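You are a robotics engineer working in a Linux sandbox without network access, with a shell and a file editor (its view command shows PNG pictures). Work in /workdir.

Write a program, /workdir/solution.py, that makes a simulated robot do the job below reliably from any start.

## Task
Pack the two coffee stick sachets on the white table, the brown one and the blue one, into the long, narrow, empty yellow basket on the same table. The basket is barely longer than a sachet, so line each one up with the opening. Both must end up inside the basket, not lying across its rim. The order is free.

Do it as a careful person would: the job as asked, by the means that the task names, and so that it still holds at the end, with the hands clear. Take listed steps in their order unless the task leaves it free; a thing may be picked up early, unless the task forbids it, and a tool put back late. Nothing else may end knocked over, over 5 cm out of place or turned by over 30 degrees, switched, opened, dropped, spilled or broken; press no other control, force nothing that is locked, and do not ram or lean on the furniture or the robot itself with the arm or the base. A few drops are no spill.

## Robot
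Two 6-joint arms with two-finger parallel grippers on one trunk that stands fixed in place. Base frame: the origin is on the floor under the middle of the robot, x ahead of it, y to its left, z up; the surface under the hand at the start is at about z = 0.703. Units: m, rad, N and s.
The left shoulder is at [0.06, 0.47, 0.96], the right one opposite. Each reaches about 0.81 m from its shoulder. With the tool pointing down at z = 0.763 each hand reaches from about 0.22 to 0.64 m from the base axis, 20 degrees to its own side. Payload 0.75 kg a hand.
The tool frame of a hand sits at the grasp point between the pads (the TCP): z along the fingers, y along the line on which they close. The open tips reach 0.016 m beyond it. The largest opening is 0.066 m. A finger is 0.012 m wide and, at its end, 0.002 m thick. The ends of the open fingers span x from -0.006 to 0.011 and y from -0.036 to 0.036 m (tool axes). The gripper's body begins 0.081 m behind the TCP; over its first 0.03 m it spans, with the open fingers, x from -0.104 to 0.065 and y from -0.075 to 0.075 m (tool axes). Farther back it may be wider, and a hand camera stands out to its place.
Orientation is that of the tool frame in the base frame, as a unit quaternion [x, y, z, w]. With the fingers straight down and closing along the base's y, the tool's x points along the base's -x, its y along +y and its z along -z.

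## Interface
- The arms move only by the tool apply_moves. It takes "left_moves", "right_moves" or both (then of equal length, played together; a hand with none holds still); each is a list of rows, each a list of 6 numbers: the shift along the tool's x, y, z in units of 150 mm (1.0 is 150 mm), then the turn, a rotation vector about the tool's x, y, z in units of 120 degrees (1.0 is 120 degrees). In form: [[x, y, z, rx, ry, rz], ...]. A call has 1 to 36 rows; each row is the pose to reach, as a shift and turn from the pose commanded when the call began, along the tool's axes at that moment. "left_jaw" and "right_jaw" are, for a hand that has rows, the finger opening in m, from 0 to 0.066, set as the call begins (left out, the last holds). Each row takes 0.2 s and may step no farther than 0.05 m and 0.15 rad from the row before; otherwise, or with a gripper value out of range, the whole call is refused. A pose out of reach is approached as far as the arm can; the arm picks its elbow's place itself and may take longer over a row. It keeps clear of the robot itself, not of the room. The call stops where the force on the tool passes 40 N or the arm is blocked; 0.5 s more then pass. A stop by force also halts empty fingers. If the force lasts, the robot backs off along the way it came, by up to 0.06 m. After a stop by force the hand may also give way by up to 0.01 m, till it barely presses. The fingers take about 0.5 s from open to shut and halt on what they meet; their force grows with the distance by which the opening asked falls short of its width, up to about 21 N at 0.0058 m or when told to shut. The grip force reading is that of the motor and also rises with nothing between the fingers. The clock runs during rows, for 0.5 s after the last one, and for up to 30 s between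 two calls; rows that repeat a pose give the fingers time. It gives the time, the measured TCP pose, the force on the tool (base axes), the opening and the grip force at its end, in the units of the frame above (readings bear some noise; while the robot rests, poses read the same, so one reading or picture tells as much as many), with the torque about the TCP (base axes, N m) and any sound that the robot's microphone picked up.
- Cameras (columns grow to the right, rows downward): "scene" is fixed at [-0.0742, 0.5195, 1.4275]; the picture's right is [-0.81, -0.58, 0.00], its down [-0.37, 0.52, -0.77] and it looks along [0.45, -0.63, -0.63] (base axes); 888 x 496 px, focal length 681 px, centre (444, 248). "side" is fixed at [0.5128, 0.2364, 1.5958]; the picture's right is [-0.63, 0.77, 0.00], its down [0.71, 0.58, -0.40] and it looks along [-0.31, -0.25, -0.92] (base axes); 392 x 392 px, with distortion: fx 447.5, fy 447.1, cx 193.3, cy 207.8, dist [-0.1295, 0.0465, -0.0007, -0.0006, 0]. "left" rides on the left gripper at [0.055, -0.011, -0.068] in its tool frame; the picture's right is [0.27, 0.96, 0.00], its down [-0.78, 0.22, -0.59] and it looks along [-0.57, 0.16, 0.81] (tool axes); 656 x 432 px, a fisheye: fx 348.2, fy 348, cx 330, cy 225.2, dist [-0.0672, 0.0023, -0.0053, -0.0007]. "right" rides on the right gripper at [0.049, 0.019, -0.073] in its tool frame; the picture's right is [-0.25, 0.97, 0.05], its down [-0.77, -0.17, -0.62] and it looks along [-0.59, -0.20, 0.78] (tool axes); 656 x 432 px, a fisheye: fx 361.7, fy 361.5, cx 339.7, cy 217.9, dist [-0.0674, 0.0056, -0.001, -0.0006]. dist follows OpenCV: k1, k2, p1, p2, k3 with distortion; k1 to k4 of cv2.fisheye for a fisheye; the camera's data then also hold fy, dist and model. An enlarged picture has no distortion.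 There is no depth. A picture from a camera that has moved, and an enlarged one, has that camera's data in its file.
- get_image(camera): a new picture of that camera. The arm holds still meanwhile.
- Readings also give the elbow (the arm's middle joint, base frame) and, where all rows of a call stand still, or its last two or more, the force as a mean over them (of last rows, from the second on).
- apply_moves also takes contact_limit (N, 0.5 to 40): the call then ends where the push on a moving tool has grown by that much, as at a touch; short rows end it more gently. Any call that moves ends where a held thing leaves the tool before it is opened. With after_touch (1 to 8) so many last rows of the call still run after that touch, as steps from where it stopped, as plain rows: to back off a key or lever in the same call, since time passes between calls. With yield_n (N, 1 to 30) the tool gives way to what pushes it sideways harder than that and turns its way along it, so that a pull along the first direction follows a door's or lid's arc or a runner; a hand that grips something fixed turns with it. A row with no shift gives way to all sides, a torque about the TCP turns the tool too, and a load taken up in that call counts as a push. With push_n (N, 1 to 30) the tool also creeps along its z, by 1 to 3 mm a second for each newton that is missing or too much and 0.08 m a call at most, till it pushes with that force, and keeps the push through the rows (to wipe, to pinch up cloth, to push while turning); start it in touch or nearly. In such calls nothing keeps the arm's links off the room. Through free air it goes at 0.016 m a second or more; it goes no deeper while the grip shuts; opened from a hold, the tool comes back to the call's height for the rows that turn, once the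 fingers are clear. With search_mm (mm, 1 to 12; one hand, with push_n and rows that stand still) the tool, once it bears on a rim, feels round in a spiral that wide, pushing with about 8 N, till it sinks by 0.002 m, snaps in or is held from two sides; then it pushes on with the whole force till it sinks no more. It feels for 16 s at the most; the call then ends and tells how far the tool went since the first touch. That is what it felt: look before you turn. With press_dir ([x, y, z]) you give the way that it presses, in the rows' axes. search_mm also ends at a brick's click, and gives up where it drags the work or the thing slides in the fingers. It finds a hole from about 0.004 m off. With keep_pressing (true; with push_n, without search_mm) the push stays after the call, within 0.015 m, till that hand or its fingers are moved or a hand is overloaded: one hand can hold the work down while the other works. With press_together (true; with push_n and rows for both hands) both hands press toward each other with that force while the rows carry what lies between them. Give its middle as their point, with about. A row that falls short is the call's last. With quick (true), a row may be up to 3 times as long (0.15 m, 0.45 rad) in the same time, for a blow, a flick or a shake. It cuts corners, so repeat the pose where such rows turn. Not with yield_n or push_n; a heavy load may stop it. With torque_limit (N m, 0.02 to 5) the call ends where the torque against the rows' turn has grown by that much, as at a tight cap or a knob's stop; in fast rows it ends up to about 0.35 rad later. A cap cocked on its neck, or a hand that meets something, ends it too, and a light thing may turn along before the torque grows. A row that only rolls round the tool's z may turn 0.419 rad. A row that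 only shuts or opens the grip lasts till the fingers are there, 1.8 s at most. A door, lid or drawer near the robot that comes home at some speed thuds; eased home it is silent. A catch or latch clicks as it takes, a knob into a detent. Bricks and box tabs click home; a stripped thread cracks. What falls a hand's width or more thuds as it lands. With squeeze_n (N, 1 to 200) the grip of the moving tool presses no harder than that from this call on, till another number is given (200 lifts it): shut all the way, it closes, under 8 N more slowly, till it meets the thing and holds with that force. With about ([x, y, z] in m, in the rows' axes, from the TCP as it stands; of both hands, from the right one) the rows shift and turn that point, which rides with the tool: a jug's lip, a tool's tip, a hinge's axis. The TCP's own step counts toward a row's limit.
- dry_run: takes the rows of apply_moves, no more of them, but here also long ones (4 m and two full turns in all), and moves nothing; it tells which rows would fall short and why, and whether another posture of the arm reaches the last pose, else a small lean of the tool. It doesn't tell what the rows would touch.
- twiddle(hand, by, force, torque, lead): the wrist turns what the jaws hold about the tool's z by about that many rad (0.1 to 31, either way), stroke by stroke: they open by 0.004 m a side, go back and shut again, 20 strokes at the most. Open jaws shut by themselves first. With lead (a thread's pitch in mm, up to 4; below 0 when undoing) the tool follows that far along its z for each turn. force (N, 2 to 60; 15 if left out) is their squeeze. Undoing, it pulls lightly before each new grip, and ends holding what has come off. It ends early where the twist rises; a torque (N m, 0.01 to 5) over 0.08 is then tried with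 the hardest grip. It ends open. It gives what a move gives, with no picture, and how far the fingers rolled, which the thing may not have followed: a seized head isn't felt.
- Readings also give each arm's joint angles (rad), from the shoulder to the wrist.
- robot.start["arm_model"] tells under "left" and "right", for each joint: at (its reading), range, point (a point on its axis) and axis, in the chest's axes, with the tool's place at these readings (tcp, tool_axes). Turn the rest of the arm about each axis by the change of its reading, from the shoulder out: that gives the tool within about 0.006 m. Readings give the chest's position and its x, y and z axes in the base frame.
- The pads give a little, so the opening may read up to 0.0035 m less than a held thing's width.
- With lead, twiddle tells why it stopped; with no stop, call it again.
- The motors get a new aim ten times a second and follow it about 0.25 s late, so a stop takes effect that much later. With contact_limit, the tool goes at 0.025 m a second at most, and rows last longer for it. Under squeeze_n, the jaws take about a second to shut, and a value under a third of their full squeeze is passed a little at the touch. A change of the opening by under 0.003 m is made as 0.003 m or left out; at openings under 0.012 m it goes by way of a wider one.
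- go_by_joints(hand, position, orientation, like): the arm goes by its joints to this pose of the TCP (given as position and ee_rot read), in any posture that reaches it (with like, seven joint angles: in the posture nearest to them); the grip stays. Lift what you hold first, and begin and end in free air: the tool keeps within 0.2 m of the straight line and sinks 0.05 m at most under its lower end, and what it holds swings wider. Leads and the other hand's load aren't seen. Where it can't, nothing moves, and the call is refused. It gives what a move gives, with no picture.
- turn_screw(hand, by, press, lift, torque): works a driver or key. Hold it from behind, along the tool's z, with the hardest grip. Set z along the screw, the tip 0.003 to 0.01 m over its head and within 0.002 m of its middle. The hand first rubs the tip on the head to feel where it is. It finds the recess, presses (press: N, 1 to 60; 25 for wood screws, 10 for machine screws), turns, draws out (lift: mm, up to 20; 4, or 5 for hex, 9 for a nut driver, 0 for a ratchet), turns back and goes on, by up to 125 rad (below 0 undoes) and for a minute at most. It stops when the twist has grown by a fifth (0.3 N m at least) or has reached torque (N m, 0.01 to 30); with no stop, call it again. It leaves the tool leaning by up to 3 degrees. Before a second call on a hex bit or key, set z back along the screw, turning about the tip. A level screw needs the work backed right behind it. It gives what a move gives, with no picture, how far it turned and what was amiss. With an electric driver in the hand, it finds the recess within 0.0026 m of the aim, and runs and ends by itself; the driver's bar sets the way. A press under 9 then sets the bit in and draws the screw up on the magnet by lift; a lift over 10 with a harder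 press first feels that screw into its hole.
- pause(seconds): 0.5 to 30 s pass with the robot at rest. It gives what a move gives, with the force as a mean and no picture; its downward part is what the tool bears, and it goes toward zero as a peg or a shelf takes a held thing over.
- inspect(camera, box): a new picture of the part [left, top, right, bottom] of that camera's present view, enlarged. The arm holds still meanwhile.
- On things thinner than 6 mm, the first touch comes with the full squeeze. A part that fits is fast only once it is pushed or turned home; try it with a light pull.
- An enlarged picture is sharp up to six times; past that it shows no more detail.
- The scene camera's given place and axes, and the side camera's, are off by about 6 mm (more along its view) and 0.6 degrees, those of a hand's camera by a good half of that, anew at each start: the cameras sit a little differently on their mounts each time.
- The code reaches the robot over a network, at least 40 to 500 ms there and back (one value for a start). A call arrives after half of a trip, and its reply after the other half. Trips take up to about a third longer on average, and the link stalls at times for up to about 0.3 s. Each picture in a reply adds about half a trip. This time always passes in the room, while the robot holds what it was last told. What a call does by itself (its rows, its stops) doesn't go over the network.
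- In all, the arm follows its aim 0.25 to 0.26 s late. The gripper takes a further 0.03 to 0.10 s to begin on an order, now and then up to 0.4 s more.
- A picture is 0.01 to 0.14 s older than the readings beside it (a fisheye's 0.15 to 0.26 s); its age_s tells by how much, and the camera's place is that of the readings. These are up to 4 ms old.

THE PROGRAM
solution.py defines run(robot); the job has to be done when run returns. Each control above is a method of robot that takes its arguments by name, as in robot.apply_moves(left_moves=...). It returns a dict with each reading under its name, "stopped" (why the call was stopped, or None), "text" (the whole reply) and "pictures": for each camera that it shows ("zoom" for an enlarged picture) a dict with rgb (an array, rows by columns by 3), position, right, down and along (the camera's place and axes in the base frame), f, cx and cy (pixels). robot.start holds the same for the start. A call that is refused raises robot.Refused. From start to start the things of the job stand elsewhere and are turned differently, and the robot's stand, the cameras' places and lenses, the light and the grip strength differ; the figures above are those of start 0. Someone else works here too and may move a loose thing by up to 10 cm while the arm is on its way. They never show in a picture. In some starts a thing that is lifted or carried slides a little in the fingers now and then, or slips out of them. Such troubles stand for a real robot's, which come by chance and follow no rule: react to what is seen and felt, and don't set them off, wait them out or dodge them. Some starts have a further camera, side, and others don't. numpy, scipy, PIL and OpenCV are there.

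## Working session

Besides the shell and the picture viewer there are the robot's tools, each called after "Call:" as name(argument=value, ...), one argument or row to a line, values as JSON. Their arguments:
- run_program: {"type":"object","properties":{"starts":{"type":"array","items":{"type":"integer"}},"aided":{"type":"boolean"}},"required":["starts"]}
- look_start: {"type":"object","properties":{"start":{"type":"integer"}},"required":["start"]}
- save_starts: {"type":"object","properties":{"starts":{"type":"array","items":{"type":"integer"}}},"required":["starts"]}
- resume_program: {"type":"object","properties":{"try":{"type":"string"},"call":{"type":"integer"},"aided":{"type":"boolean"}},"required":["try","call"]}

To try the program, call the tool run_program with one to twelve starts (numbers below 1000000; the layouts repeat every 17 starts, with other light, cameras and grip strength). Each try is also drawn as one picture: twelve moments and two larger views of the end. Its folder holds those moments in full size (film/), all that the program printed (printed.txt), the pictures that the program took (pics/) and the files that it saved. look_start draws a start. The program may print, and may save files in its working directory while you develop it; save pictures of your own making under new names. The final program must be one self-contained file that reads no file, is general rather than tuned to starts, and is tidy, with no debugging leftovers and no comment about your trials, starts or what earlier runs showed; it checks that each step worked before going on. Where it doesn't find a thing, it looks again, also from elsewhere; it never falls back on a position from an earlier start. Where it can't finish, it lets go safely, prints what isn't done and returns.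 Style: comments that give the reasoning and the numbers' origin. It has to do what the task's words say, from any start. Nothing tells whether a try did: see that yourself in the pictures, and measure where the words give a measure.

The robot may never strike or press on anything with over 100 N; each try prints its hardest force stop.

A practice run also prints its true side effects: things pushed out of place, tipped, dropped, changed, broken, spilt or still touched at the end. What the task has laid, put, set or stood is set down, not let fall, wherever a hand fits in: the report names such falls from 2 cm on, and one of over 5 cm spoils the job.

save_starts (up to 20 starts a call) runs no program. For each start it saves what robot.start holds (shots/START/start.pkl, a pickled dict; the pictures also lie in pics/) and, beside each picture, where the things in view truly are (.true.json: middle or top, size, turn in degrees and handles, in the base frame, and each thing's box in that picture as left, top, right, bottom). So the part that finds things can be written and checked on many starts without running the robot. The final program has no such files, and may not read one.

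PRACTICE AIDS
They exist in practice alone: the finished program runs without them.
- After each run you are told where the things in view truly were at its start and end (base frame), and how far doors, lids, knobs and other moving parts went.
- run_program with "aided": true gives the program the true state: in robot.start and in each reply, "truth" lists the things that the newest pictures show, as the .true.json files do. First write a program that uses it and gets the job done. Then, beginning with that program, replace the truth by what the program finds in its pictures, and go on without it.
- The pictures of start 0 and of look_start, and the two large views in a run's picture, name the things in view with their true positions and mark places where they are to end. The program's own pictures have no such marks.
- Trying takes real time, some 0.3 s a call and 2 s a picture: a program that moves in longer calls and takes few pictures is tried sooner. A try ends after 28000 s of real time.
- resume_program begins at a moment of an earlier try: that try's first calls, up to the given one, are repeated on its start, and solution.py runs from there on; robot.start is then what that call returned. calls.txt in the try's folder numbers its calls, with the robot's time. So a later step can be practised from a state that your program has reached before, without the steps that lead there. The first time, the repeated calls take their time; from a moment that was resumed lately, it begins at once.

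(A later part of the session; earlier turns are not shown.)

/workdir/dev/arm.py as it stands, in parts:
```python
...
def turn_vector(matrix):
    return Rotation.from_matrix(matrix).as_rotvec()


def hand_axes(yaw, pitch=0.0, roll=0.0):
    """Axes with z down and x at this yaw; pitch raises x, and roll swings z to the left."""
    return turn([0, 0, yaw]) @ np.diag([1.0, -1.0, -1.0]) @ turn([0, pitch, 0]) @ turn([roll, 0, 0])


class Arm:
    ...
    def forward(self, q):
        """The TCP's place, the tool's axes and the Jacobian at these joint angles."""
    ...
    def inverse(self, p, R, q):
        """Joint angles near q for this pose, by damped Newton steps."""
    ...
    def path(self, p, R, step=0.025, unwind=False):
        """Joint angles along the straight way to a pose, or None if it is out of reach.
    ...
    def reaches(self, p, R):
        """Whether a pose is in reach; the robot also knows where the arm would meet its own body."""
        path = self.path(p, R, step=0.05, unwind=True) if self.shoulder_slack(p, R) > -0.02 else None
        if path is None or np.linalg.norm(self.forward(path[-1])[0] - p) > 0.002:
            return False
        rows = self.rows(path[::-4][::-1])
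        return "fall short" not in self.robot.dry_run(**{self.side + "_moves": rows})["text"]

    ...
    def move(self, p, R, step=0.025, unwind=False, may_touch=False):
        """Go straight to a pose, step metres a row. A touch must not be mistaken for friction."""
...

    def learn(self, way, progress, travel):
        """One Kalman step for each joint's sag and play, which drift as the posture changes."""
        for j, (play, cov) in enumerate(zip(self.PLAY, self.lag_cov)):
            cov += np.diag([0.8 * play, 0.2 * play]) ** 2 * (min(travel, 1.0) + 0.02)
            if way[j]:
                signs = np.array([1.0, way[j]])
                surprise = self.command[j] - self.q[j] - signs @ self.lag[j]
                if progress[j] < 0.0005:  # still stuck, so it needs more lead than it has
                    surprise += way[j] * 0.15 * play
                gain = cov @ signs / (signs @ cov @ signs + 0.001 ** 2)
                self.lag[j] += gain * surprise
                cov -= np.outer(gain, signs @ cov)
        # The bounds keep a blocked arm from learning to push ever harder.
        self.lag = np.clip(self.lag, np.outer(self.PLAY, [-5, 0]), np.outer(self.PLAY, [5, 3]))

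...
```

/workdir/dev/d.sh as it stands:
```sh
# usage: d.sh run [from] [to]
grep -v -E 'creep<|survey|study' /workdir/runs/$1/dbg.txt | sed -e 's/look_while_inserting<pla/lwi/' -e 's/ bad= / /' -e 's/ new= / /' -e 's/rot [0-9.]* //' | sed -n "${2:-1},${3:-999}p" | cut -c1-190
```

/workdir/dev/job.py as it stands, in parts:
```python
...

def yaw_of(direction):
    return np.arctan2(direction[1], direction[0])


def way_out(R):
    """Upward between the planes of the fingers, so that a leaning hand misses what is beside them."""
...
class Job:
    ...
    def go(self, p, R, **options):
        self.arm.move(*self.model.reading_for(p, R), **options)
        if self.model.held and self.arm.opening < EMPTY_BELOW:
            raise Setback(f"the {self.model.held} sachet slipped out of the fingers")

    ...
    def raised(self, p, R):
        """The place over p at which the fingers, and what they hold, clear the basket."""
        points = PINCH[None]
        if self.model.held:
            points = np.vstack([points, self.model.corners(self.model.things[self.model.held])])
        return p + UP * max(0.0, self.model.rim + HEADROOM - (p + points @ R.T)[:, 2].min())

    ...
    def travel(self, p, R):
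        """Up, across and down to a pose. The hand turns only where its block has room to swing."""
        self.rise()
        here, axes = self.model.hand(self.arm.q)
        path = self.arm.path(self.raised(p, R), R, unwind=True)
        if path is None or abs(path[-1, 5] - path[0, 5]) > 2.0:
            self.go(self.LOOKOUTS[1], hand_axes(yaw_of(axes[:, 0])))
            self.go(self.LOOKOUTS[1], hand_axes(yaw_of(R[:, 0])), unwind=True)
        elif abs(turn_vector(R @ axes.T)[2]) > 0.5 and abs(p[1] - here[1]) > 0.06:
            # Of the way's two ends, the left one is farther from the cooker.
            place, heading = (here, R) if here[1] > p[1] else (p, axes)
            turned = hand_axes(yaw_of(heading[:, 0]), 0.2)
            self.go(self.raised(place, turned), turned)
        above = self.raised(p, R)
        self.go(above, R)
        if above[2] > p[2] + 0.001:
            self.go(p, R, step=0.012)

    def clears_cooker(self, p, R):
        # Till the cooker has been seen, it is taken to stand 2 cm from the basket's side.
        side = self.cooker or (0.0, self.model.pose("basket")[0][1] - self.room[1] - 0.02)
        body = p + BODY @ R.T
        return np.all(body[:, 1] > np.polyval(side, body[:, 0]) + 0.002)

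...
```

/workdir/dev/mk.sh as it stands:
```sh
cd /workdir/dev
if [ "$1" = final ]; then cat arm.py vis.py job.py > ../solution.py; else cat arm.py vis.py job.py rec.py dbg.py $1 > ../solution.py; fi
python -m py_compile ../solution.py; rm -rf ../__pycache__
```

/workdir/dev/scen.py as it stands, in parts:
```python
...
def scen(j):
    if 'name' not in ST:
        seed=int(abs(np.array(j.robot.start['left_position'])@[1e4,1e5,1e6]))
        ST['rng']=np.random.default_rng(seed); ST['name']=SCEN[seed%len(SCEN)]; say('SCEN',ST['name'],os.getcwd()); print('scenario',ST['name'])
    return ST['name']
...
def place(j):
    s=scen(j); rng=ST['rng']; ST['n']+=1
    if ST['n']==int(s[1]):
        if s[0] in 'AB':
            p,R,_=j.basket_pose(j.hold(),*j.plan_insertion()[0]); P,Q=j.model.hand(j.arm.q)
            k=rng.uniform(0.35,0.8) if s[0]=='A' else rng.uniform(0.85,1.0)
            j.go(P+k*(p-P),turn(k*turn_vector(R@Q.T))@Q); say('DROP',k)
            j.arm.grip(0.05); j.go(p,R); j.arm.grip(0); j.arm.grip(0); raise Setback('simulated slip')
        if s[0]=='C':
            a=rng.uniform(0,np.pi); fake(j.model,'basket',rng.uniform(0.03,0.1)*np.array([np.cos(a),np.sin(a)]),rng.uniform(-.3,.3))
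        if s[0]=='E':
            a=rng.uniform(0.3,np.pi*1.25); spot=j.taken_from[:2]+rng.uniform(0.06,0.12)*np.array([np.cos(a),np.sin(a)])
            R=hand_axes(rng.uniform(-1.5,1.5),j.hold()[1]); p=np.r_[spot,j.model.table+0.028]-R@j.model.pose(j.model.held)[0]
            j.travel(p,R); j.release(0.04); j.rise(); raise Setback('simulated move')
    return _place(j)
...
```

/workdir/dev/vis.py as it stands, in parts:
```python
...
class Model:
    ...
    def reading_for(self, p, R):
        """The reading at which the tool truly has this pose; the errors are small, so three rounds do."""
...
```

```bash
cd /workdir && for s in 119 121 122; do echo == $s; sh dev/d.sh 021_start$s | grep -A12 DROP | grep -v '   g' | cut -c1-170; done; grep SCEN runs/021_start118/dbg.txt; sed -i "s/^SCEN=.*/SCEN=['C1','E2','D1','E1','C2','D2']/" dev/scen.py; sh dev/mk.sh scen.py
```

```text
== 119
DROP 0.5005494322878865
SETBACK simulated slip
V10 c52 check_basket fit=ba,br,pl bad=bl br 381 61 23 -0.06 -0.03 -0.01 true 383 61 22 t180;387 151 14 t5
PACKED set()
GRASP brown 1.00 -0.05 0.00 (0.015, 0.0, 0.15) cpu 0.2 L 111.3 wall 76/76
V14 c65 pick<pick fit=ba,bl,br bad=pl br 381 60 24 -0.05 -0.00 0.00 bl 385 150 14 1.00 -0.07 -0.05 true 383 61 22 t180;387 151 14 t5
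V15 c68 pick<pick fit=ba,br bad=pl,bl br 381 60 24 -0.04 -0.00 0.01 true 383 61 22 t180;387 151 14 t5
== 121
DROP 0.4302531272536738
SETBACK simulated slip
V20 c99 check_basket fit=ba,bl,pl bad=br bl 430 61 14 -0.57 -0.02 -0.03 true 401 -67 9 t0;419 57 19 t9
PACKED {'brown'}
GRASP blue 0.81 -0.56 0.15 (0.015, 0.0, 0.0) cpu 0.2 L 124.6 wall 84/84
V24 c112 pick<pick fit=ba,bl,pl bl 428 60 19 -0.60 -0.15 0.03 true 401 -67 9 t0;419 57 19 t9
V25 c116 pick<pick fit=bl,pl bad=ba bl 428 60 19 -0.60 -0.14 0.00 true 401 -67 9 t0;419 57 19 t9
== 122
DROP 0.35015328310822785
SETBACK simulated slip
V10 c54 check_basket fit=ba,bl,br,pl br 405 50 19 3.32 0.04 -0.01 bl 373 80 20 -0.20 -0.02 -0.02 true 396 54 27 t4;382 90 19 t4
PACKED set()
GRASP brown 0.98 0.17 0.04 (0.015, 0.0, 0.0) cpu 0.2 L 127.1 wall 59/60
V14 c67 pick<pick fit=ba,br,pl bad=bl br 388 43 28 3.31 0.04 -0.05 true 396 54 27 t4;382 90 19 t4
V15 c71 pick<pick fit=ba,br,pl bad=bl br 387 43 28 3.31 0.04 -0.06 true 396 54 27 t4;382 90 19 t4
V16 c75 pick<pick fit=ba,br,pl bad=bl br 387 43 28 3.31 0.04 -0.06 true 396 54 27 t4;382 90 19 t4
SCEN B1 /workdir/runs/021_start118
```

```bash
cd /workdir && python - <<'E'
import sys; sys.path.insert(0,'dev'); from ed import sub
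sub('dev/scen.py',"seed=int(abs(np.array(j.robot.start['left_position'])@[1e4,1e5,1e6]))","seed=int(os.getcwd().split('start')[-1])")
E
sh dev/mk.sh scen.py
```

```text
Traceback (most recent call last):
  File "<stdin>", line 2, in <module>
  File "/workdir/dev/ed.py", line 2, in sub
    f='/workdir/dev/'+f; s=open(f).read()
                           ~~~~^^^
FileNotFoundError: [Errno 2] No such file or directory: '/workdir/dev/dev/scen.py'
```

Call:
run_program(
  starts=[126,127,128,129,130,131],
  aided=true,
)

```text
start 126: the program ran to its end; ended at 162 s after 128 calls; force stops 0; side effects: none; picture: runs/022_start126/film.png
truly, at the start (base frame, m): coffee stick middle [0.434, 0.095, 0.725], turned 99.0 degrees; yellow basket middle [0.413, -0.016, 0.736], turned -10.0 degrees; coffee stick middle [0.425, 0.149, 0.725], turned 99.0 degrees; green noodle cooker cook key middle [0.452, -0.152, 0.967], slid to -0.0 (shut 0.0, open 0.003); green noodle cooker water key middle [0.449, -0.207, 0.967], slid to -0.0 (shut 0.0, open 0.003); green noodle cooker stop key middle [0.446, -0.262, 0.967], slid to -0.0 (shut 0.0, open 0.003); green noodle cooker middle [0.469, -0.208, 0.835], turned -93.0 degrees; blue plate middle [0.429, 0.122, 0.716], turned -171.0 degrees; green noodle cooker tank middle [0.615, -0.216, 0.854], turned -93.0 degrees; blackout curtain middle [0.465, 0.644, 1.233], its own corners [[0.904, 0.619, 0.056], [0.059, 0.665, 0.051], [0.021, 0.667, 2.417], [0.867, 0.624, 2.423]], 1% lying open; bowl lid carton middle [0.717, 0.092, 1.091], turned 177.0 degrees; napkin box middle [0.727, 0.092, 0.851], turned 177.0 degrees; bag with spare napkins middle [0.677, 0.088, 1.291]; paper cup carton middle [0.762,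 -0.231, 0.975], turned -93.0 degrees
truly, at the end (base frame, m): coffee stick middle [0.412, -0.017, 0.714], turned 83.0 degrees; yellow basket middle [0.413, -0.016, 0.736], turned -10.0 degrees; coffee stick middle [0.413, -0.016, 0.722], turned 76.0 degrees; green noodle cooker stop key middle [0.446, -0.262, 0.967], slid to -0.0 (shut 0.0, open 0.003); green noodle cooker water key middle [0.449, -0.207, 0.967], slid to -0.0 (shut 0.0, open 0.003); green noodle cooker cook key middle [0.452, -0.152, 0.967], slid to -0.0 (shut 0.0, open 0.003); blue plate middle [0.429, 0.122, 0.716], turned -171.0 degrees; kettle switch middle [0.461, -0.492, 0.981], turned to 0.0 degrees (shut 0.0, open 14.0); green noodle cooker middle [0.469, -0.208, 0.835], turned -93.0 degrees; electric kettle middle [0.538, -0.476, 1.034], turned -168.0 degrees; kettle lid middle [0.56, -0.472, 1.112], turned to -0.0 degrees (shut 0.0, open 82.0); black tea box middle [0.432, -0.583, 0.956], turned -176.0 degrees; bowl lid carton middle [0.717, 0.092, 1.091], turned 177.0 degrees; kettle base middle [0.563, -0.471, 0.954], turned -168.0 degrees; napkin box middle [0.727, 0.092, 0.851], turned 177.0 degrees
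truly, parts that move: green noodle cooker cook key slides from 0 (shut) to 3 (open) mm: -0 at the start, -0 to -0 on the way, -0 at the end; green noodle cooker water key slides from 0 (shut) to 3 (open) mm: -0 at the start, -0 to -0 on the way, -0 at the end; green noodle cooker stop key slides from 0 (shut) to 3 (open) mm: -0 at the start, -0 to -0 on the way, -0 at the end; kettle switch turns from 0 (shut) to 14 (open) degrees: 0 at the start, 0 to 0 on the way, 0 at the end; kettle lid turns from 0 (shut) to 82 (open) degrees: -0 at the start, -0 to -0 on the way, -0 at the end
scenario D1
Setback: the brown sachet has moved.
Both sachets lie in the basket.

start 127: the program ran to its end; ended at 151 s after 126 calls; force stops 0; side effects: none; picture: runs/022_start127/film.png
truly, at the start (base frame, m): coffee stick middle [0.445, 0.155, 0.728], turned 84.0 degrees; yellow basket middle [0.435, -0.047, 0.739], turned 5.0 degrees; coffee stick middle [0.438, 0.101, 0.728], turned 84.0 degrees; green noodle cooker cook key middle [0.452, -0.167, 0.969], slid to -0.0 (shut 0.0, open 0.003); green noodle cooker water key middle [0.45, -0.222, 0.969], slid to -0.0 (shut 0.0, open 0.003); green noodle cooker stop key middle [0.448, -0.277, 0.969], slid to -0.0 (shut 0.0, open 0.003); green noodle cooker middle [0.47, -0.223, 0.837], turned -92.0 degrees; green noodle cooker tank middle [0.616, -0.229, 0.856], turned -92.0 degrees; blue plate middle [0.442, 0.128, 0.718], turned 174.0 degrees; bowl lid carton middle [0.714, 0.08, 1.097], turned 178.0 degrees; blackout curtain middle [0.455, 0.629, 1.235], its own corners [[0.894, 0.61, 0.058], [0.049, 0.645, 0.053], [0.011, 0.647, 2.419], [0.858, 0.614, 2.425]], 1% lying open; electric kettle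 middle [0.542, -0.49, 1.036], turned -167.0 degrees; bag with spare napkins middle [0.674, 0.076, 1.301]; kettle base middle [0.567, -0.484, 0.956], turned -167.0 degrees; paper cup carton middle [0.763, -0.242, 0.96], turned -92.0 degrees
truly, at the end (base frame, m): coffee stick middle [0.439, -0.065, 0.717], turned 90.0 degrees; yellow basket middle [0.436, -0.047, 0.739], turned 5.0 degrees; coffee stick middle [0.437, -0.064, 0.725], turned 99.0 degrees; green noodle cooker stop key middle [0.448, -0.277, 0.969], slid to -0.0 (shut 0.0, open 0.003); green noodle cooker water key middle [0.45, -0.222, 0.969], slid to -0.0 (shut 0.0, open 0.003); green noodle cooker cook key middle [0.452, -0.167, 0.969], slid to -0.0 (shut 0.0, open 0.003); blue plate middle [0.441, 0.129, 0.718], turned 174.0 degrees; green noodle cooker middle [0.47, -0.223, 0.837], turned -92.0 degrees; electric kettle middle [0.542, -0.49, 1.036], turned -167.0 degrees; bowl lid carton middle [0.714, 0.08, 1.097], turned 178.0 degrees; kettle lid middle [0.564, -0.486, 1.114], turned to -0.0 degrees (shut 0.0, open 82.0); napkin box middle [0.724, 0.08, 0.853], turned 178.0 degrees; black tea box middle [0.443, -0.611, 0.958], turned -166.0 degrees; kettle base middle [0.567, -0.484, 0.956], turned -167.0 degrees
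truly, parts that move: green noodle cooker cook key slides from 0 (shut) to 3 (open) mm: -0 at the start, -0 to -0 on the way, -0 at the end; green noodle cooker water key slides from 0 (shut) to 3 (open) mm: -0 at the start, -0 to -0 on the way, -0 at the end; green noodle cooker stop key slides from 0 (shut) to 3 (open) mm: -0 at the start, -0 to -0 on the way, -0 at the end; kettle lid turns from 0 (shut) to 82 (open) degrees: -0 at the start, -0 to -0 on the way, -0 at the end
scenario D1
Setback: the brown sachet has moved.
Both sachets lie in the basket.

start 128: the program ran to its end; ended at 173 s after 150 calls; force stops 0; side effects: none; picture: runs/022_start128/film.png
truly, at the start (base frame, m): coffee stick middle [0.376, 0.26, 0.725], turned 82.0 degrees; yellow basket middle [0.421, 0.071, 0.739], turned 9.0 degrees; coffee stick middle [0.362, 0.249, 0.733], turned -48.0 degrees; green noodle cooker cook key middle [0.439, -0.052, 0.97], slid to -0.0 (shut 0.0, open 0.003); green noodle cooker water key middle [0.446, -0.106, 0.97], slid to -0.0 (shut 0.0, open 0.003); green noodle cooker stop key middle [0.452, -0.161, 0.97], slid to -0.0 (shut 0.0, open 0.003); green noodle cooker middle [0.466, -0.104, 0.838], turned -83.0 degrees; green noodle cooker tank middle [0.611, -0.087, 0.857], turned -83.0 degrees; blue plate middle [0.375, 0.253, 0.72], turned 172.0 degrees; blackout curtain middle [0.321, 0.736, 1.236], its own corners [[0.758, 0.784, 0.059], [-0.083, 0.689, 0.054], [-0.12, 0.685, 2.419], [0.721, 0.782, 2.426]], 1% lying open; bowl lid carton middle [0.661, 0.233, 1.101], turned -173.0 degrees; napkin box middle [0.671, 0.234, 0.857], turned -173.0 degrees; paper cup carton middle [0.758, -0.078, 0.94], turned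 -83.0 degrees; kettle switch middle [0.505, -0.386, 0.984], turned to 0.0 degrees (shut 0.0, open 14.0)
truly, at the end (base frame, m): coffee stick middle [0.423, 0.062, 0.726], turned 100.0 degrees; yellow basket middle [0.421, 0.071, 0.739], turned 9.0 degrees; coffee stick middle [0.423, 0.061, 0.718], turned -74.0 degrees; blue plate middle [0.375, 0.253, 0.72], turned 172.0 degrees; green noodle cooker cook key middle [0.439, -0.052, 0.97], slid to -0.0 (shut 0.0, open 0.003); green noodle cooker stop key middle [0.452, -0.161, 0.97], slid to -0.0 (shut 0.0, open 0.003); green noodle cooker water key middle [0.446, -0.106, 0.97], slid to -0.0 (shut 0.0, open 0.003); kettle switch middle [0.505, -0.386, 0.984], turned to 0.0 degrees (shut 0.0, open 14.0); bowl lid carton middle [0.661, 0.233, 1.101], turned -173.0 degrees; napkin box middle [0.671, 0.234, 0.857], turned -173.0 degrees; green noodle cooker middle [0.466, -0.104, 0.838], turned -83.0 degrees; black tea box middle [0.492, -0.486, 0.96], turned -176.0 degrees; electric kettle middle [0.578, -0.357, 1.037], turned -158.0 degrees; kettle lid middle [0.599, -0.349, 1.115], turned to -0.0 degrees (shut 0.0, open 82.0); kettle base middle [0.602, -0.348, 0.957], turned -158.0 degrees; green noodle cooker tank middle [0.611, -0.087, 0.857], turned -83.0 degrees
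truly, parts that move: green noodle cooker cook key slides from 0 (shut) to 3 (open) mm: -0 at the start, -0 to -0 on the way, -0 at the end; green noodle cooker water key slides from 0 (shut) to 3 (open) mm: -0 at the start, -0 to -0 on the way, -0 at the end; green noodle cooker stop key slides from 0 (shut) to 3 (open) mm: -0 at the start, -0 to -0 on the way, -0 at the end; kettle switch turns from 0 (shut) to 14 (open) degrees: 0 at the start, 0 to 0 on the way, 0 at the end; kettle lid turns from 0 (shut) to 82 (open) degrees: -0 at the start, -0 to -0 on the way, -0 at the end
scenario E2
Setback: simulated move.
Both sachets lie in the basket.

start 129: the program ran to its end; ended at 127 s after 117 calls; force stops 0; side effects: none; picture: runs/022_start129/film.png
truly, at the start (base frame, m): coffee stick middle [0.386, 0.129, 0.727], turned -88.0 degrees; yellow basket middle [0.424, -0.044, 0.738], turned 173.0 degrees; coffee stick middle [0.387, 0.075, 0.727], turned -88.0 degrees; green noodle cooker cook key middle [0.386, -0.185, 0.967], slid to -0.0 (shut 0.0, open 0.003); green noodle cooker water key middle [0.383, -0.24, 0.967], slid to -0.0 (shut 0.0, open 0.003); green noodle cooker stop key middle [0.38, -0.295, 0.967], slid to -0.0 (shut 0.0, open 0.003); green noodle cooker middle [0.403, -0.242, 0.835], turned -93.0 degrees; green noodle cooker tank middle [0.549, -0.25, 0.854], turned -93.0 degrees; bowl lid carton middle [0.653, 0.058, 1.081], turned 177.0 degrees; blue plate middle [0.386, 0.102, 0.716], turned -178.0 degrees; napkin box middle [0.662, 0.057, 0.849], turned 177.0 degrees; bag with spare napkins middle [0.613, 0.054, 1.276]; paper cup carton middle [0.696, -0.265, 0.947], turned -93.0 degrees
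truly, at the end (base frame, m): coffee stick middle [0.423, -0.053, 0.715], turned -98.0 degrees; yellow basket middle [0.423, -0.043, 0.738], turned 173.0 degrees; coffee stick middle [0.423, -0.055, 0.723], turned -96.0 degrees; green noodle cooker water key middle [0.383, -0.24, 0.967], slid to -0.0 (shut 0.0, open 0.003); green noodle cooker stop key middle [0.38, -0.295, 0.967], slid to -0.0 (shut 0.0, open 0.003); green noodle cooker cook key middle [0.386, -0.185, 0.967], slid to -0.0 (shut 0.0, open 0.003); blue plate middle [0.386, 0.102, 0.716], turned -178.0 degrees; green noodle cooker middle [0.403, -0.242, 0.835], turned -93.0 degrees; kettle switch middle [0.394, -0.526, 0.981], turned to 0.0 degrees (shut 0.0, open 14.0); bowl lid carton middle [0.653, 0.058, 1.081], turned 177.0 degrees; electric kettle middle [0.471, -0.51, 1.034], turned -168.0 degrees; kettle lid middle [0.493, -0.506, 1.112], turned to -0.0 degrees (shut 0.0, open 82.0); napkin box middle [0.662, 0.057, 0.849], turned 177.0 degrees; kettle base middle [0.496, -0.505, 0.954], turned -168.0 degrees; green noodle cooker tank middle [0.549, -0.25, 0.854], turned -93.0 degrees; black tea box middle [0.363, -0.624, 0.956], turned -168.0 degrees
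truly, parts that move: green noodle cooker cook key slides from 0 (shut) to 3 (open) mm: -0 at the start, -0 to -0 on the way, -0 at the end; green noodle cooker water key slides from 0 (shut) to 3 (open) mm: -0 at the start, -0 to -0 on the way, -0 at the end; green noodle cooker stop key slides from 0 (shut) to 3 (open) mm: -0 at the start, -0 to -0 on the way, -0 at the end; kettle switch turns from 0 (shut) to 14 (open) degrees: 0 at the start, 0 to 0 on the way, 0 at the end; kettle lid turns from 0 (shut) to 82 (open) degrees: -0 at the start, -0 to -0 on the way, -0 at the end
scenario C1
Both sachets lie in the basket.

start 130: the program ran to its end; ended at 138 s after 277 calls; force stops 0; side effects: none; picture: runs/022_start130/film.png
truly, at the start (base frame, m): coffee stick middle [0.41, 0.177, 0.717], turned 100.0 degrees; yellow basket middle [0.388, -0.008, 0.723], turned 160.0 degrees; coffee stick middle [0.41, 0.178, 0.71], turned -83.0 degrees; green noodle cooker cook key middle [0.405, -0.133, 0.954], slid to -0.0 (shut 0.0, open 0.003); green noodle cooker water key middle [0.4, -0.188, 0.954], slid to -0.0 (shut 0.0, open 0.003); green noodle cooker middle [0.42, -0.19, 0.822], turned -95.0 degrees; blue plate middle [0.411, 0.17, 0.704], turned -173.0 degrees; bowl lid carton middle [0.679, 0.101, 1.088], turned 175.0 degrees; green noodle cooker tank middle [0.566, -0.203, 0.842], turned -95.0 degrees; blackout curtain middle [0.447, 0.662, 1.221], its own corners [[0.885, 0.621, 0.043], [0.043, 0.698, 0.039], [0.005, 0.701, 2.404], [0.849, 0.627, 2.41]], 1% lying open; bag with spare napkins middle [0.639, 0.098, 1.294]; napkin box middle [0.689, 0.1, 0.84], turned 175.0 degrees
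truly, at the end (base frame, m): coffee stick middle [0.409, 0.247, 0.716], turned 12.0 degrees; yellow basket middle [0.388, -0.008, 0.723], turned 160.0 degrees; coffee stick middle [0.41, 0.178, 0.71], turned -83.0 degrees; green noodle cooker stop key middle [0.395, -0.243, 0.954], slid to -0.0 (shut 0.0, open 0.003); green noodle cooker water key middle [0.4, -0.188, 0.954], slid to -0.0 (shut 0.0, open 0.003); green noodle cooker cook key middle [0.405, -0.133, 0.954], slid to -0.0 (shut 0.0, open 0.003); blue plate middle [0.411, 0.17, 0.704], turned -173.0 degrees; kettle switch middle [0.402, -0.474, 0.968], turned to 0.0 degrees (shut 0.0, open 14.0); kettle lid middle [0.501, -0.457, 1.1], turned to -0.0 degrees (shut 0.0, open 82.0); electric kettle middle [0.479, -0.46, 1.021], turned -170.0 degrees; green noodle cooker middle [0.42, -0.19, 0.822], turned -95.0 degrees; black tea box middle [0.382, -0.568, 0.944], turned 158.0 degrees; bowl lid carton middle [0.679, 0.101, 1.088], turned 175.0 degrees; kettle base middle [0.504, -0.456, 0.942], turned -170.0 degrees; napkin box middle [0.689, 0.1, 0.84], turned 175.0 degrees; green noodle cooker tank middle [0.566, -0.203, 0.842], turned -95.0 degrees
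truly, parts that move: green noodle cooker cook key slides from 0 (shut) to 3 (open) mm: -0 at the start, -0 to -0 on the way, -0 at the end; green noodle cooker water key slides from 0 (shut) to 3 (open) mm: -0 at the start, -0 to -0 on the way, -0 at the end; green noodle cooker stop key slides from 0 (shut) to 3 (open) mm: -0 at the start, -0 to -0 on the way, -0 at the end; kettle switch turns from 0 (shut) to 14 (open) degrees: 0 at the start, 0 to 0 on the way, 0 at the end; kettle lid turns from 0 (shut) to 82 (open) degrees: -0 at the start, -0 to -0 on the way, -0 at the end
scenario E1
Setback: simulated move.
Setback: a pose is out of the arm's reach.
Setback: a pose is out of the arm's reach.
Setback: a pose is out of the arm's reach.
Setback: a pose is out of the arm's reach.
Setback: a pose is out of the arm's reach.
Setback: a pose is out of the arm's reach.
Setback: a pose is out of the arm's reach.
Setback: a pose is out of the arm's reach.
Setback: a pose is out of the arm's reach.
Setback: a pose is out of the arm's reach.
Setback: a pose is out of the arm's reach.
Setback: a pose is out of the arm's reach.
Setback: a pose is out of the arm's reach.
Setback: a pose is out of the arm's reach.
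Setback: a pose is out of the arm's reach.
Not in the basket: the brown and the blue sachet.

start 131: the program ran to its end; ended at 185 s after 127 calls; force stops 0; side effects: none; picture: runs/022_start131/film.png
truly, at the start (base frame, m): coffee stick middle [0.395, 0.166, 0.727], turned -101.0 degrees; yellow basket middle [0.361, 0.029, 0.735], turned -177.0 degrees; coffee stick middle [0.398, 0.182, 0.723], turned -101.0 degrees; green noodle cooker cook key middle [0.404, -0.108, 0.967], slid to -0.0 (shut 0.0, open 0.003); green noodle cooker water key middle [0.403, -0.163, 0.967], slid to -0.0 (shut 0.0, open 0.003); green noodle cooker stop key middle [0.401, -0.218, 0.967], slid to -0.0 (shut 0.0, open 0.003); green noodle cooker middle [0.422, -0.163, 0.835], turned -92.0 degrees; green noodle cooker tank middle [0.568, -0.168, 0.854], turned -92.0 degrees; blue plate middle [0.397, 0.175, 0.716], turned 169.0 degrees; bowl lid carton middle [0.665, 0.141, 1.103], turned 178.0 degrees; napkin box middle [0.676, 0.141, 0.854], turned 178.0 degrees; bag with spare napkins middle [0.626, 0.136, 1.309]; paper cup carton middle [0.716, -0.181, 0.968], turned -92.0 degrees; green noodle cooker cord middle [0.709, -0.046, 0.72]
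truly, at the end (base frame, m): coffee stick middle [0.362, 0.029, 0.714], turned -87.0 degrees; yellow basket middle [0.361, 0.029, 0.735], turned -177.0 degrees; coffee stick middle [0.363, 0.029, 0.722], turned -87.0 degrees; green noodle cooker stop key middle [0.401, -0.218, 0.967], slid to -0.0 (shut 0.0, open 0.003); green noodle cooker water key middle [0.403, -0.163, 0.967], slid to -0.0 (shut 0.0, open 0.003); green noodle cooker cook key middle [0.404, -0.108, 0.967], slid to -0.0 (shut 0.0, open 0.003); blue plate middle [0.396, 0.176, 0.716], turned 169.0 degrees; black tea box middle [0.382, -0.53, 0.957], turned 178.0 degrees; electric kettle middle [0.496, -0.43, 1.034], turned -167.0 degrees; kettle lid middle [0.518, -0.426, 1.112], turned to -0.0 degrees (shut 0.0, open 82.0); bowl lid carton middle [0.665, 0.141, 1.103], turned 178.0 degrees; green noodle cooker middle [0.422, -0.163, 0.835], turned -92.0 degrees; napkin box middle [0.676, 0.141, 0.854], turned 178.0 degrees; kettle base middle [0.521, -0.424, 0.954], turned -167.0 degrees; green noodle cooker tank middle [0.568, -0.168, 0.854], turned -92.0 degrees
truly, parts that move: green noodle cooker cook key slides from 0 (shut) to 3 (open) mm: -0 at the start, -0 to -0 on the way, -0 at the end; green noodle cooker water key slides from 0 (shut) to 3 (open) mm: -0 at the start, -0 to -0 on the way, -0 at the end; green noodle cooker stop key slides from 0 (shut) to 3 (open) mm: -0 at the start, -0 to -0 on the way, -0 at the end; kettle switch turns from 0 (shut) to 14 (open) degrees: 0 at the start, 0 to 0 on the way, 0 at the end; kettle lid turns from 0 (shut) to 82 (open) degrees: -0 at the start, -0 to -0 on the way, -0 at the end
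scenario D1
Setback: the brown sachet has moved.
Both sachets lie in the basket.
```

```bash
cd /workdir && python - <<'E'
import sys; sys.path.insert(0,'dev'); from ed import sub
sub('scen.py',"seed=int(abs(np.array(j.robot.start['left_position'])@[1e4,1e5,1e6]))","seed=int(os.getcwd().split('start')[-1])")
E
sh dev/d.sh 022_start130 | grep -A14 'simulated' | cut -c1-170; python - <<'E'
import pickle
L=pickle.load(open('/workdir/runs/022_start130/log.pkl','rb'))
for i,(n,k,r) in enumerate(L[:80]):
    if i>44 and n=='apply_moves': print(i,n,len(k.get('left_moves',[])),r['left_position'],r['left_joint angles'])
print(L[0][2]['arm_model']['left']['range'])
E
```

```text
SETBACK simulated move
SETBACK a pose is out of the arm's reach
SETBACK a pose is out of the arm's reach
SETBACK a pose is out of the arm's reach
SETBACK a pose is out of the arm's reach
SETBACK a pose is out of the arm's reach
SETBACK a pose is out of the arm's reach
SETBACK a pose is out of the arm's reach
SETBACK a pose is out of the arm's reach
SETBACK a pose is out of the arm's reach
SETBACK a pose is out of the arm's reach
SETBACK a pose is out of the arm's reach
SETBACK a pose is out of the arm's reach
SETBACK a pose is out of the arm's reach
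SETBACK a pose is out of the arm's reach
45 apply_moves 11 [0.4119, 0.2396, 0.7913] [0.583, 0.527, 0.0, 1.766, -0.007, 0.883, 2.393]
46 apply_moves 7 [0.4102, 0.2418, 0.7367] [0.579, 0.649, 0.0, 1.78, -0.003, 0.747, 2.382]
47 apply_moves 4 [0.4105, 0.2422, 0.7366] [0.579, 0.649, 0.0, 1.78, -0.007, 0.747, 2.386]
48 apply_moves 7 [0.4103, 0.2431, 0.7874] [0.576, 0.529, 0.0, 1.78, -0.003, 0.869, 2.375]
49 apply_moves 4 [0.4108, 0.2439, 0.7875] [0.576, 0.529, 0.0, 1.78, -0.009, 0.869, 2.381]
64 apply_moves 4 [0.4108, 0.2439, 0.7875] [0.576, 0.529, 0.0, 1.78, -0.009, 0.869, 2.381]
79 apply_moves 4 [0.4108, 0.2439, 0.7875] [0.576, 0.529, 0.0, 1.78, -0.009, 0.869, 2.381]
[[-3.05433, 3.05433], [-1.81514, 1.22173], [0.0, 0.0], [0.03491, 3.10669], [-3.05433, 3.05433], [-1.8326, 2.19911], [-3.05433, 3.05433]]
```

```bash
cd /workdir && python - <<'E'
import sys; sys.path.insert(0,'dev'); from ed import sub
sub('job.py',('''        path = self.arm.path(self.raised(p, R), R, unwind=True)
''','''    def clears_cooker'''),'''        stops = [(self.raised(p, R), R)]
        if abs(turn_vector(R @ axes.T)[2]) > 0.5 and abs(p[1] - here[1]) > 0.06:
            # Of the way's two ends, the left one is farther from the cooker.
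            place, heading = (here, R) if here[1] > p[1] else (p, axes)
            turned = hand_axes(yaw_of(heading[:, 0]), 0.2)
            stops.insert(0, (self.raised(place, turned), turned))
        paths = [self.arm.path(*self.model.reading_for(*stop)) for stop in stops]
        if any(path is None or np.ptp(path[:, 5]) > 2.0 for path in paths):
            stops = stops[-1:]
            self.arm.roll_ahead(self.LOOKOUTS[1], *self.model.reading_for(*stops[0]))
        for stop in stops:
            self.go(*stop)
        if stops[-1][0][2] > p[2] + 0.001:
            self.go(p, R, step=0.012)

''','''def yaw_of(direction):
    return np.arctan2(direction[1], direction[0])


''','')
sub('arm.py','''def hand_axes(''','''def yaw_of(direction):
    return np.arctan2(direction[1], direction[0])


def hand_axes(''','''        rows = self.rows(path[::-4][::-1])
''','''        if np.ptp(path[:, 5]) > np.pi:
            path[:, 5] = self.q[5]  # a few long rows can't tell the robot to roll the long way round
        rows = self.rows(path[::-4][::-1])
''','''    def learn(''','''    def roll_ahead(self, place, p, R):
        """Go to a place in free air, and there roll the last joint to the angle that a pose will need."""
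        upright = self.inverse(place, hand_axes(yaw_of(self.R[:, 0])), self.q)[:5]
        self.move(*self.forward(np.r_[upright, self.q[5]])[:2])
        path = self.path(p, R, unwind=True)
        if path is not None:
            self.move(*self.forward(np.r_[upright, path[-1, 5]])[:2], unwind=True)

    def learn(''')
sub('scen.py',"R=hand_axes(rng.uniform(-1.5,1.5),","R=hand_axes(rng.uniform(-1.5,-0.6),","rng.uniform(0.06,0.12)","rng.uniform(0.04,0.12)")
E
sed -i "s/^SCEN=.*/SCEN=['E1','E2']/" dev/scen.py; sh dev/mk.sh scen.py; sed -n '/def travel/,/def clears_cooker/p' dev/job.py; ls dev
```

```text
    def travel(self, p, R):
        """Up, across and down to a pose. The hand turns only where its block has room to swing."""
        self.rise()
        here, axes = self.model.hand(self.arm.q)
        stops = [(self.raised(p, R), R)]
        if abs(turn_vector(R @ axes.T)[2]) > 0.5 and abs(p[1] - here[1]) > 0.06:
            # Of the way's two ends, the left one is farther from the cooker.
            place, heading = (here, R) if here[1] > p[1] else (p, axes)
            turned = hand_axes(yaw_of(heading[:, 0]), 0.2)
            stops.insert(0, (self.raised(place, turned), turned))
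        paths = [self.arm.path(*self.model.reading_for(*stop)) for stop in stops]
        if any(path is None or np.ptp(path[:, 5]) > 2.0 for path in paths):
            stops = stops[-1:]
            self.arm.roll_ahead(self.LOOKOUTS[1], *self.model.reading_for(*stops[0]))
        for stop in stops:
            self.go(*stop)
        if stops[-1][0][2] > p[2] + 0.001:
            self.go(p, R, step=0.012)

    def clears_cooker(self, p, R):
arm.py
base.py
d.sh
data.py
dbg.py
ed.py
explore2.py
job.py
kin.py
layouts.py
mk.sh
mont.py
mv.py
mv2.py
off.py
old
reach.py
rec.py
rp.py
scen.py
showdbg.py
sum.py
t1.py
t10.py
t11.py
t12.py
t13.py
t14.py
t15.py
t2.py
t3.py
t4.py
t5.py
t6.py
t7.py
t8.py
t9.py
vis.py
```

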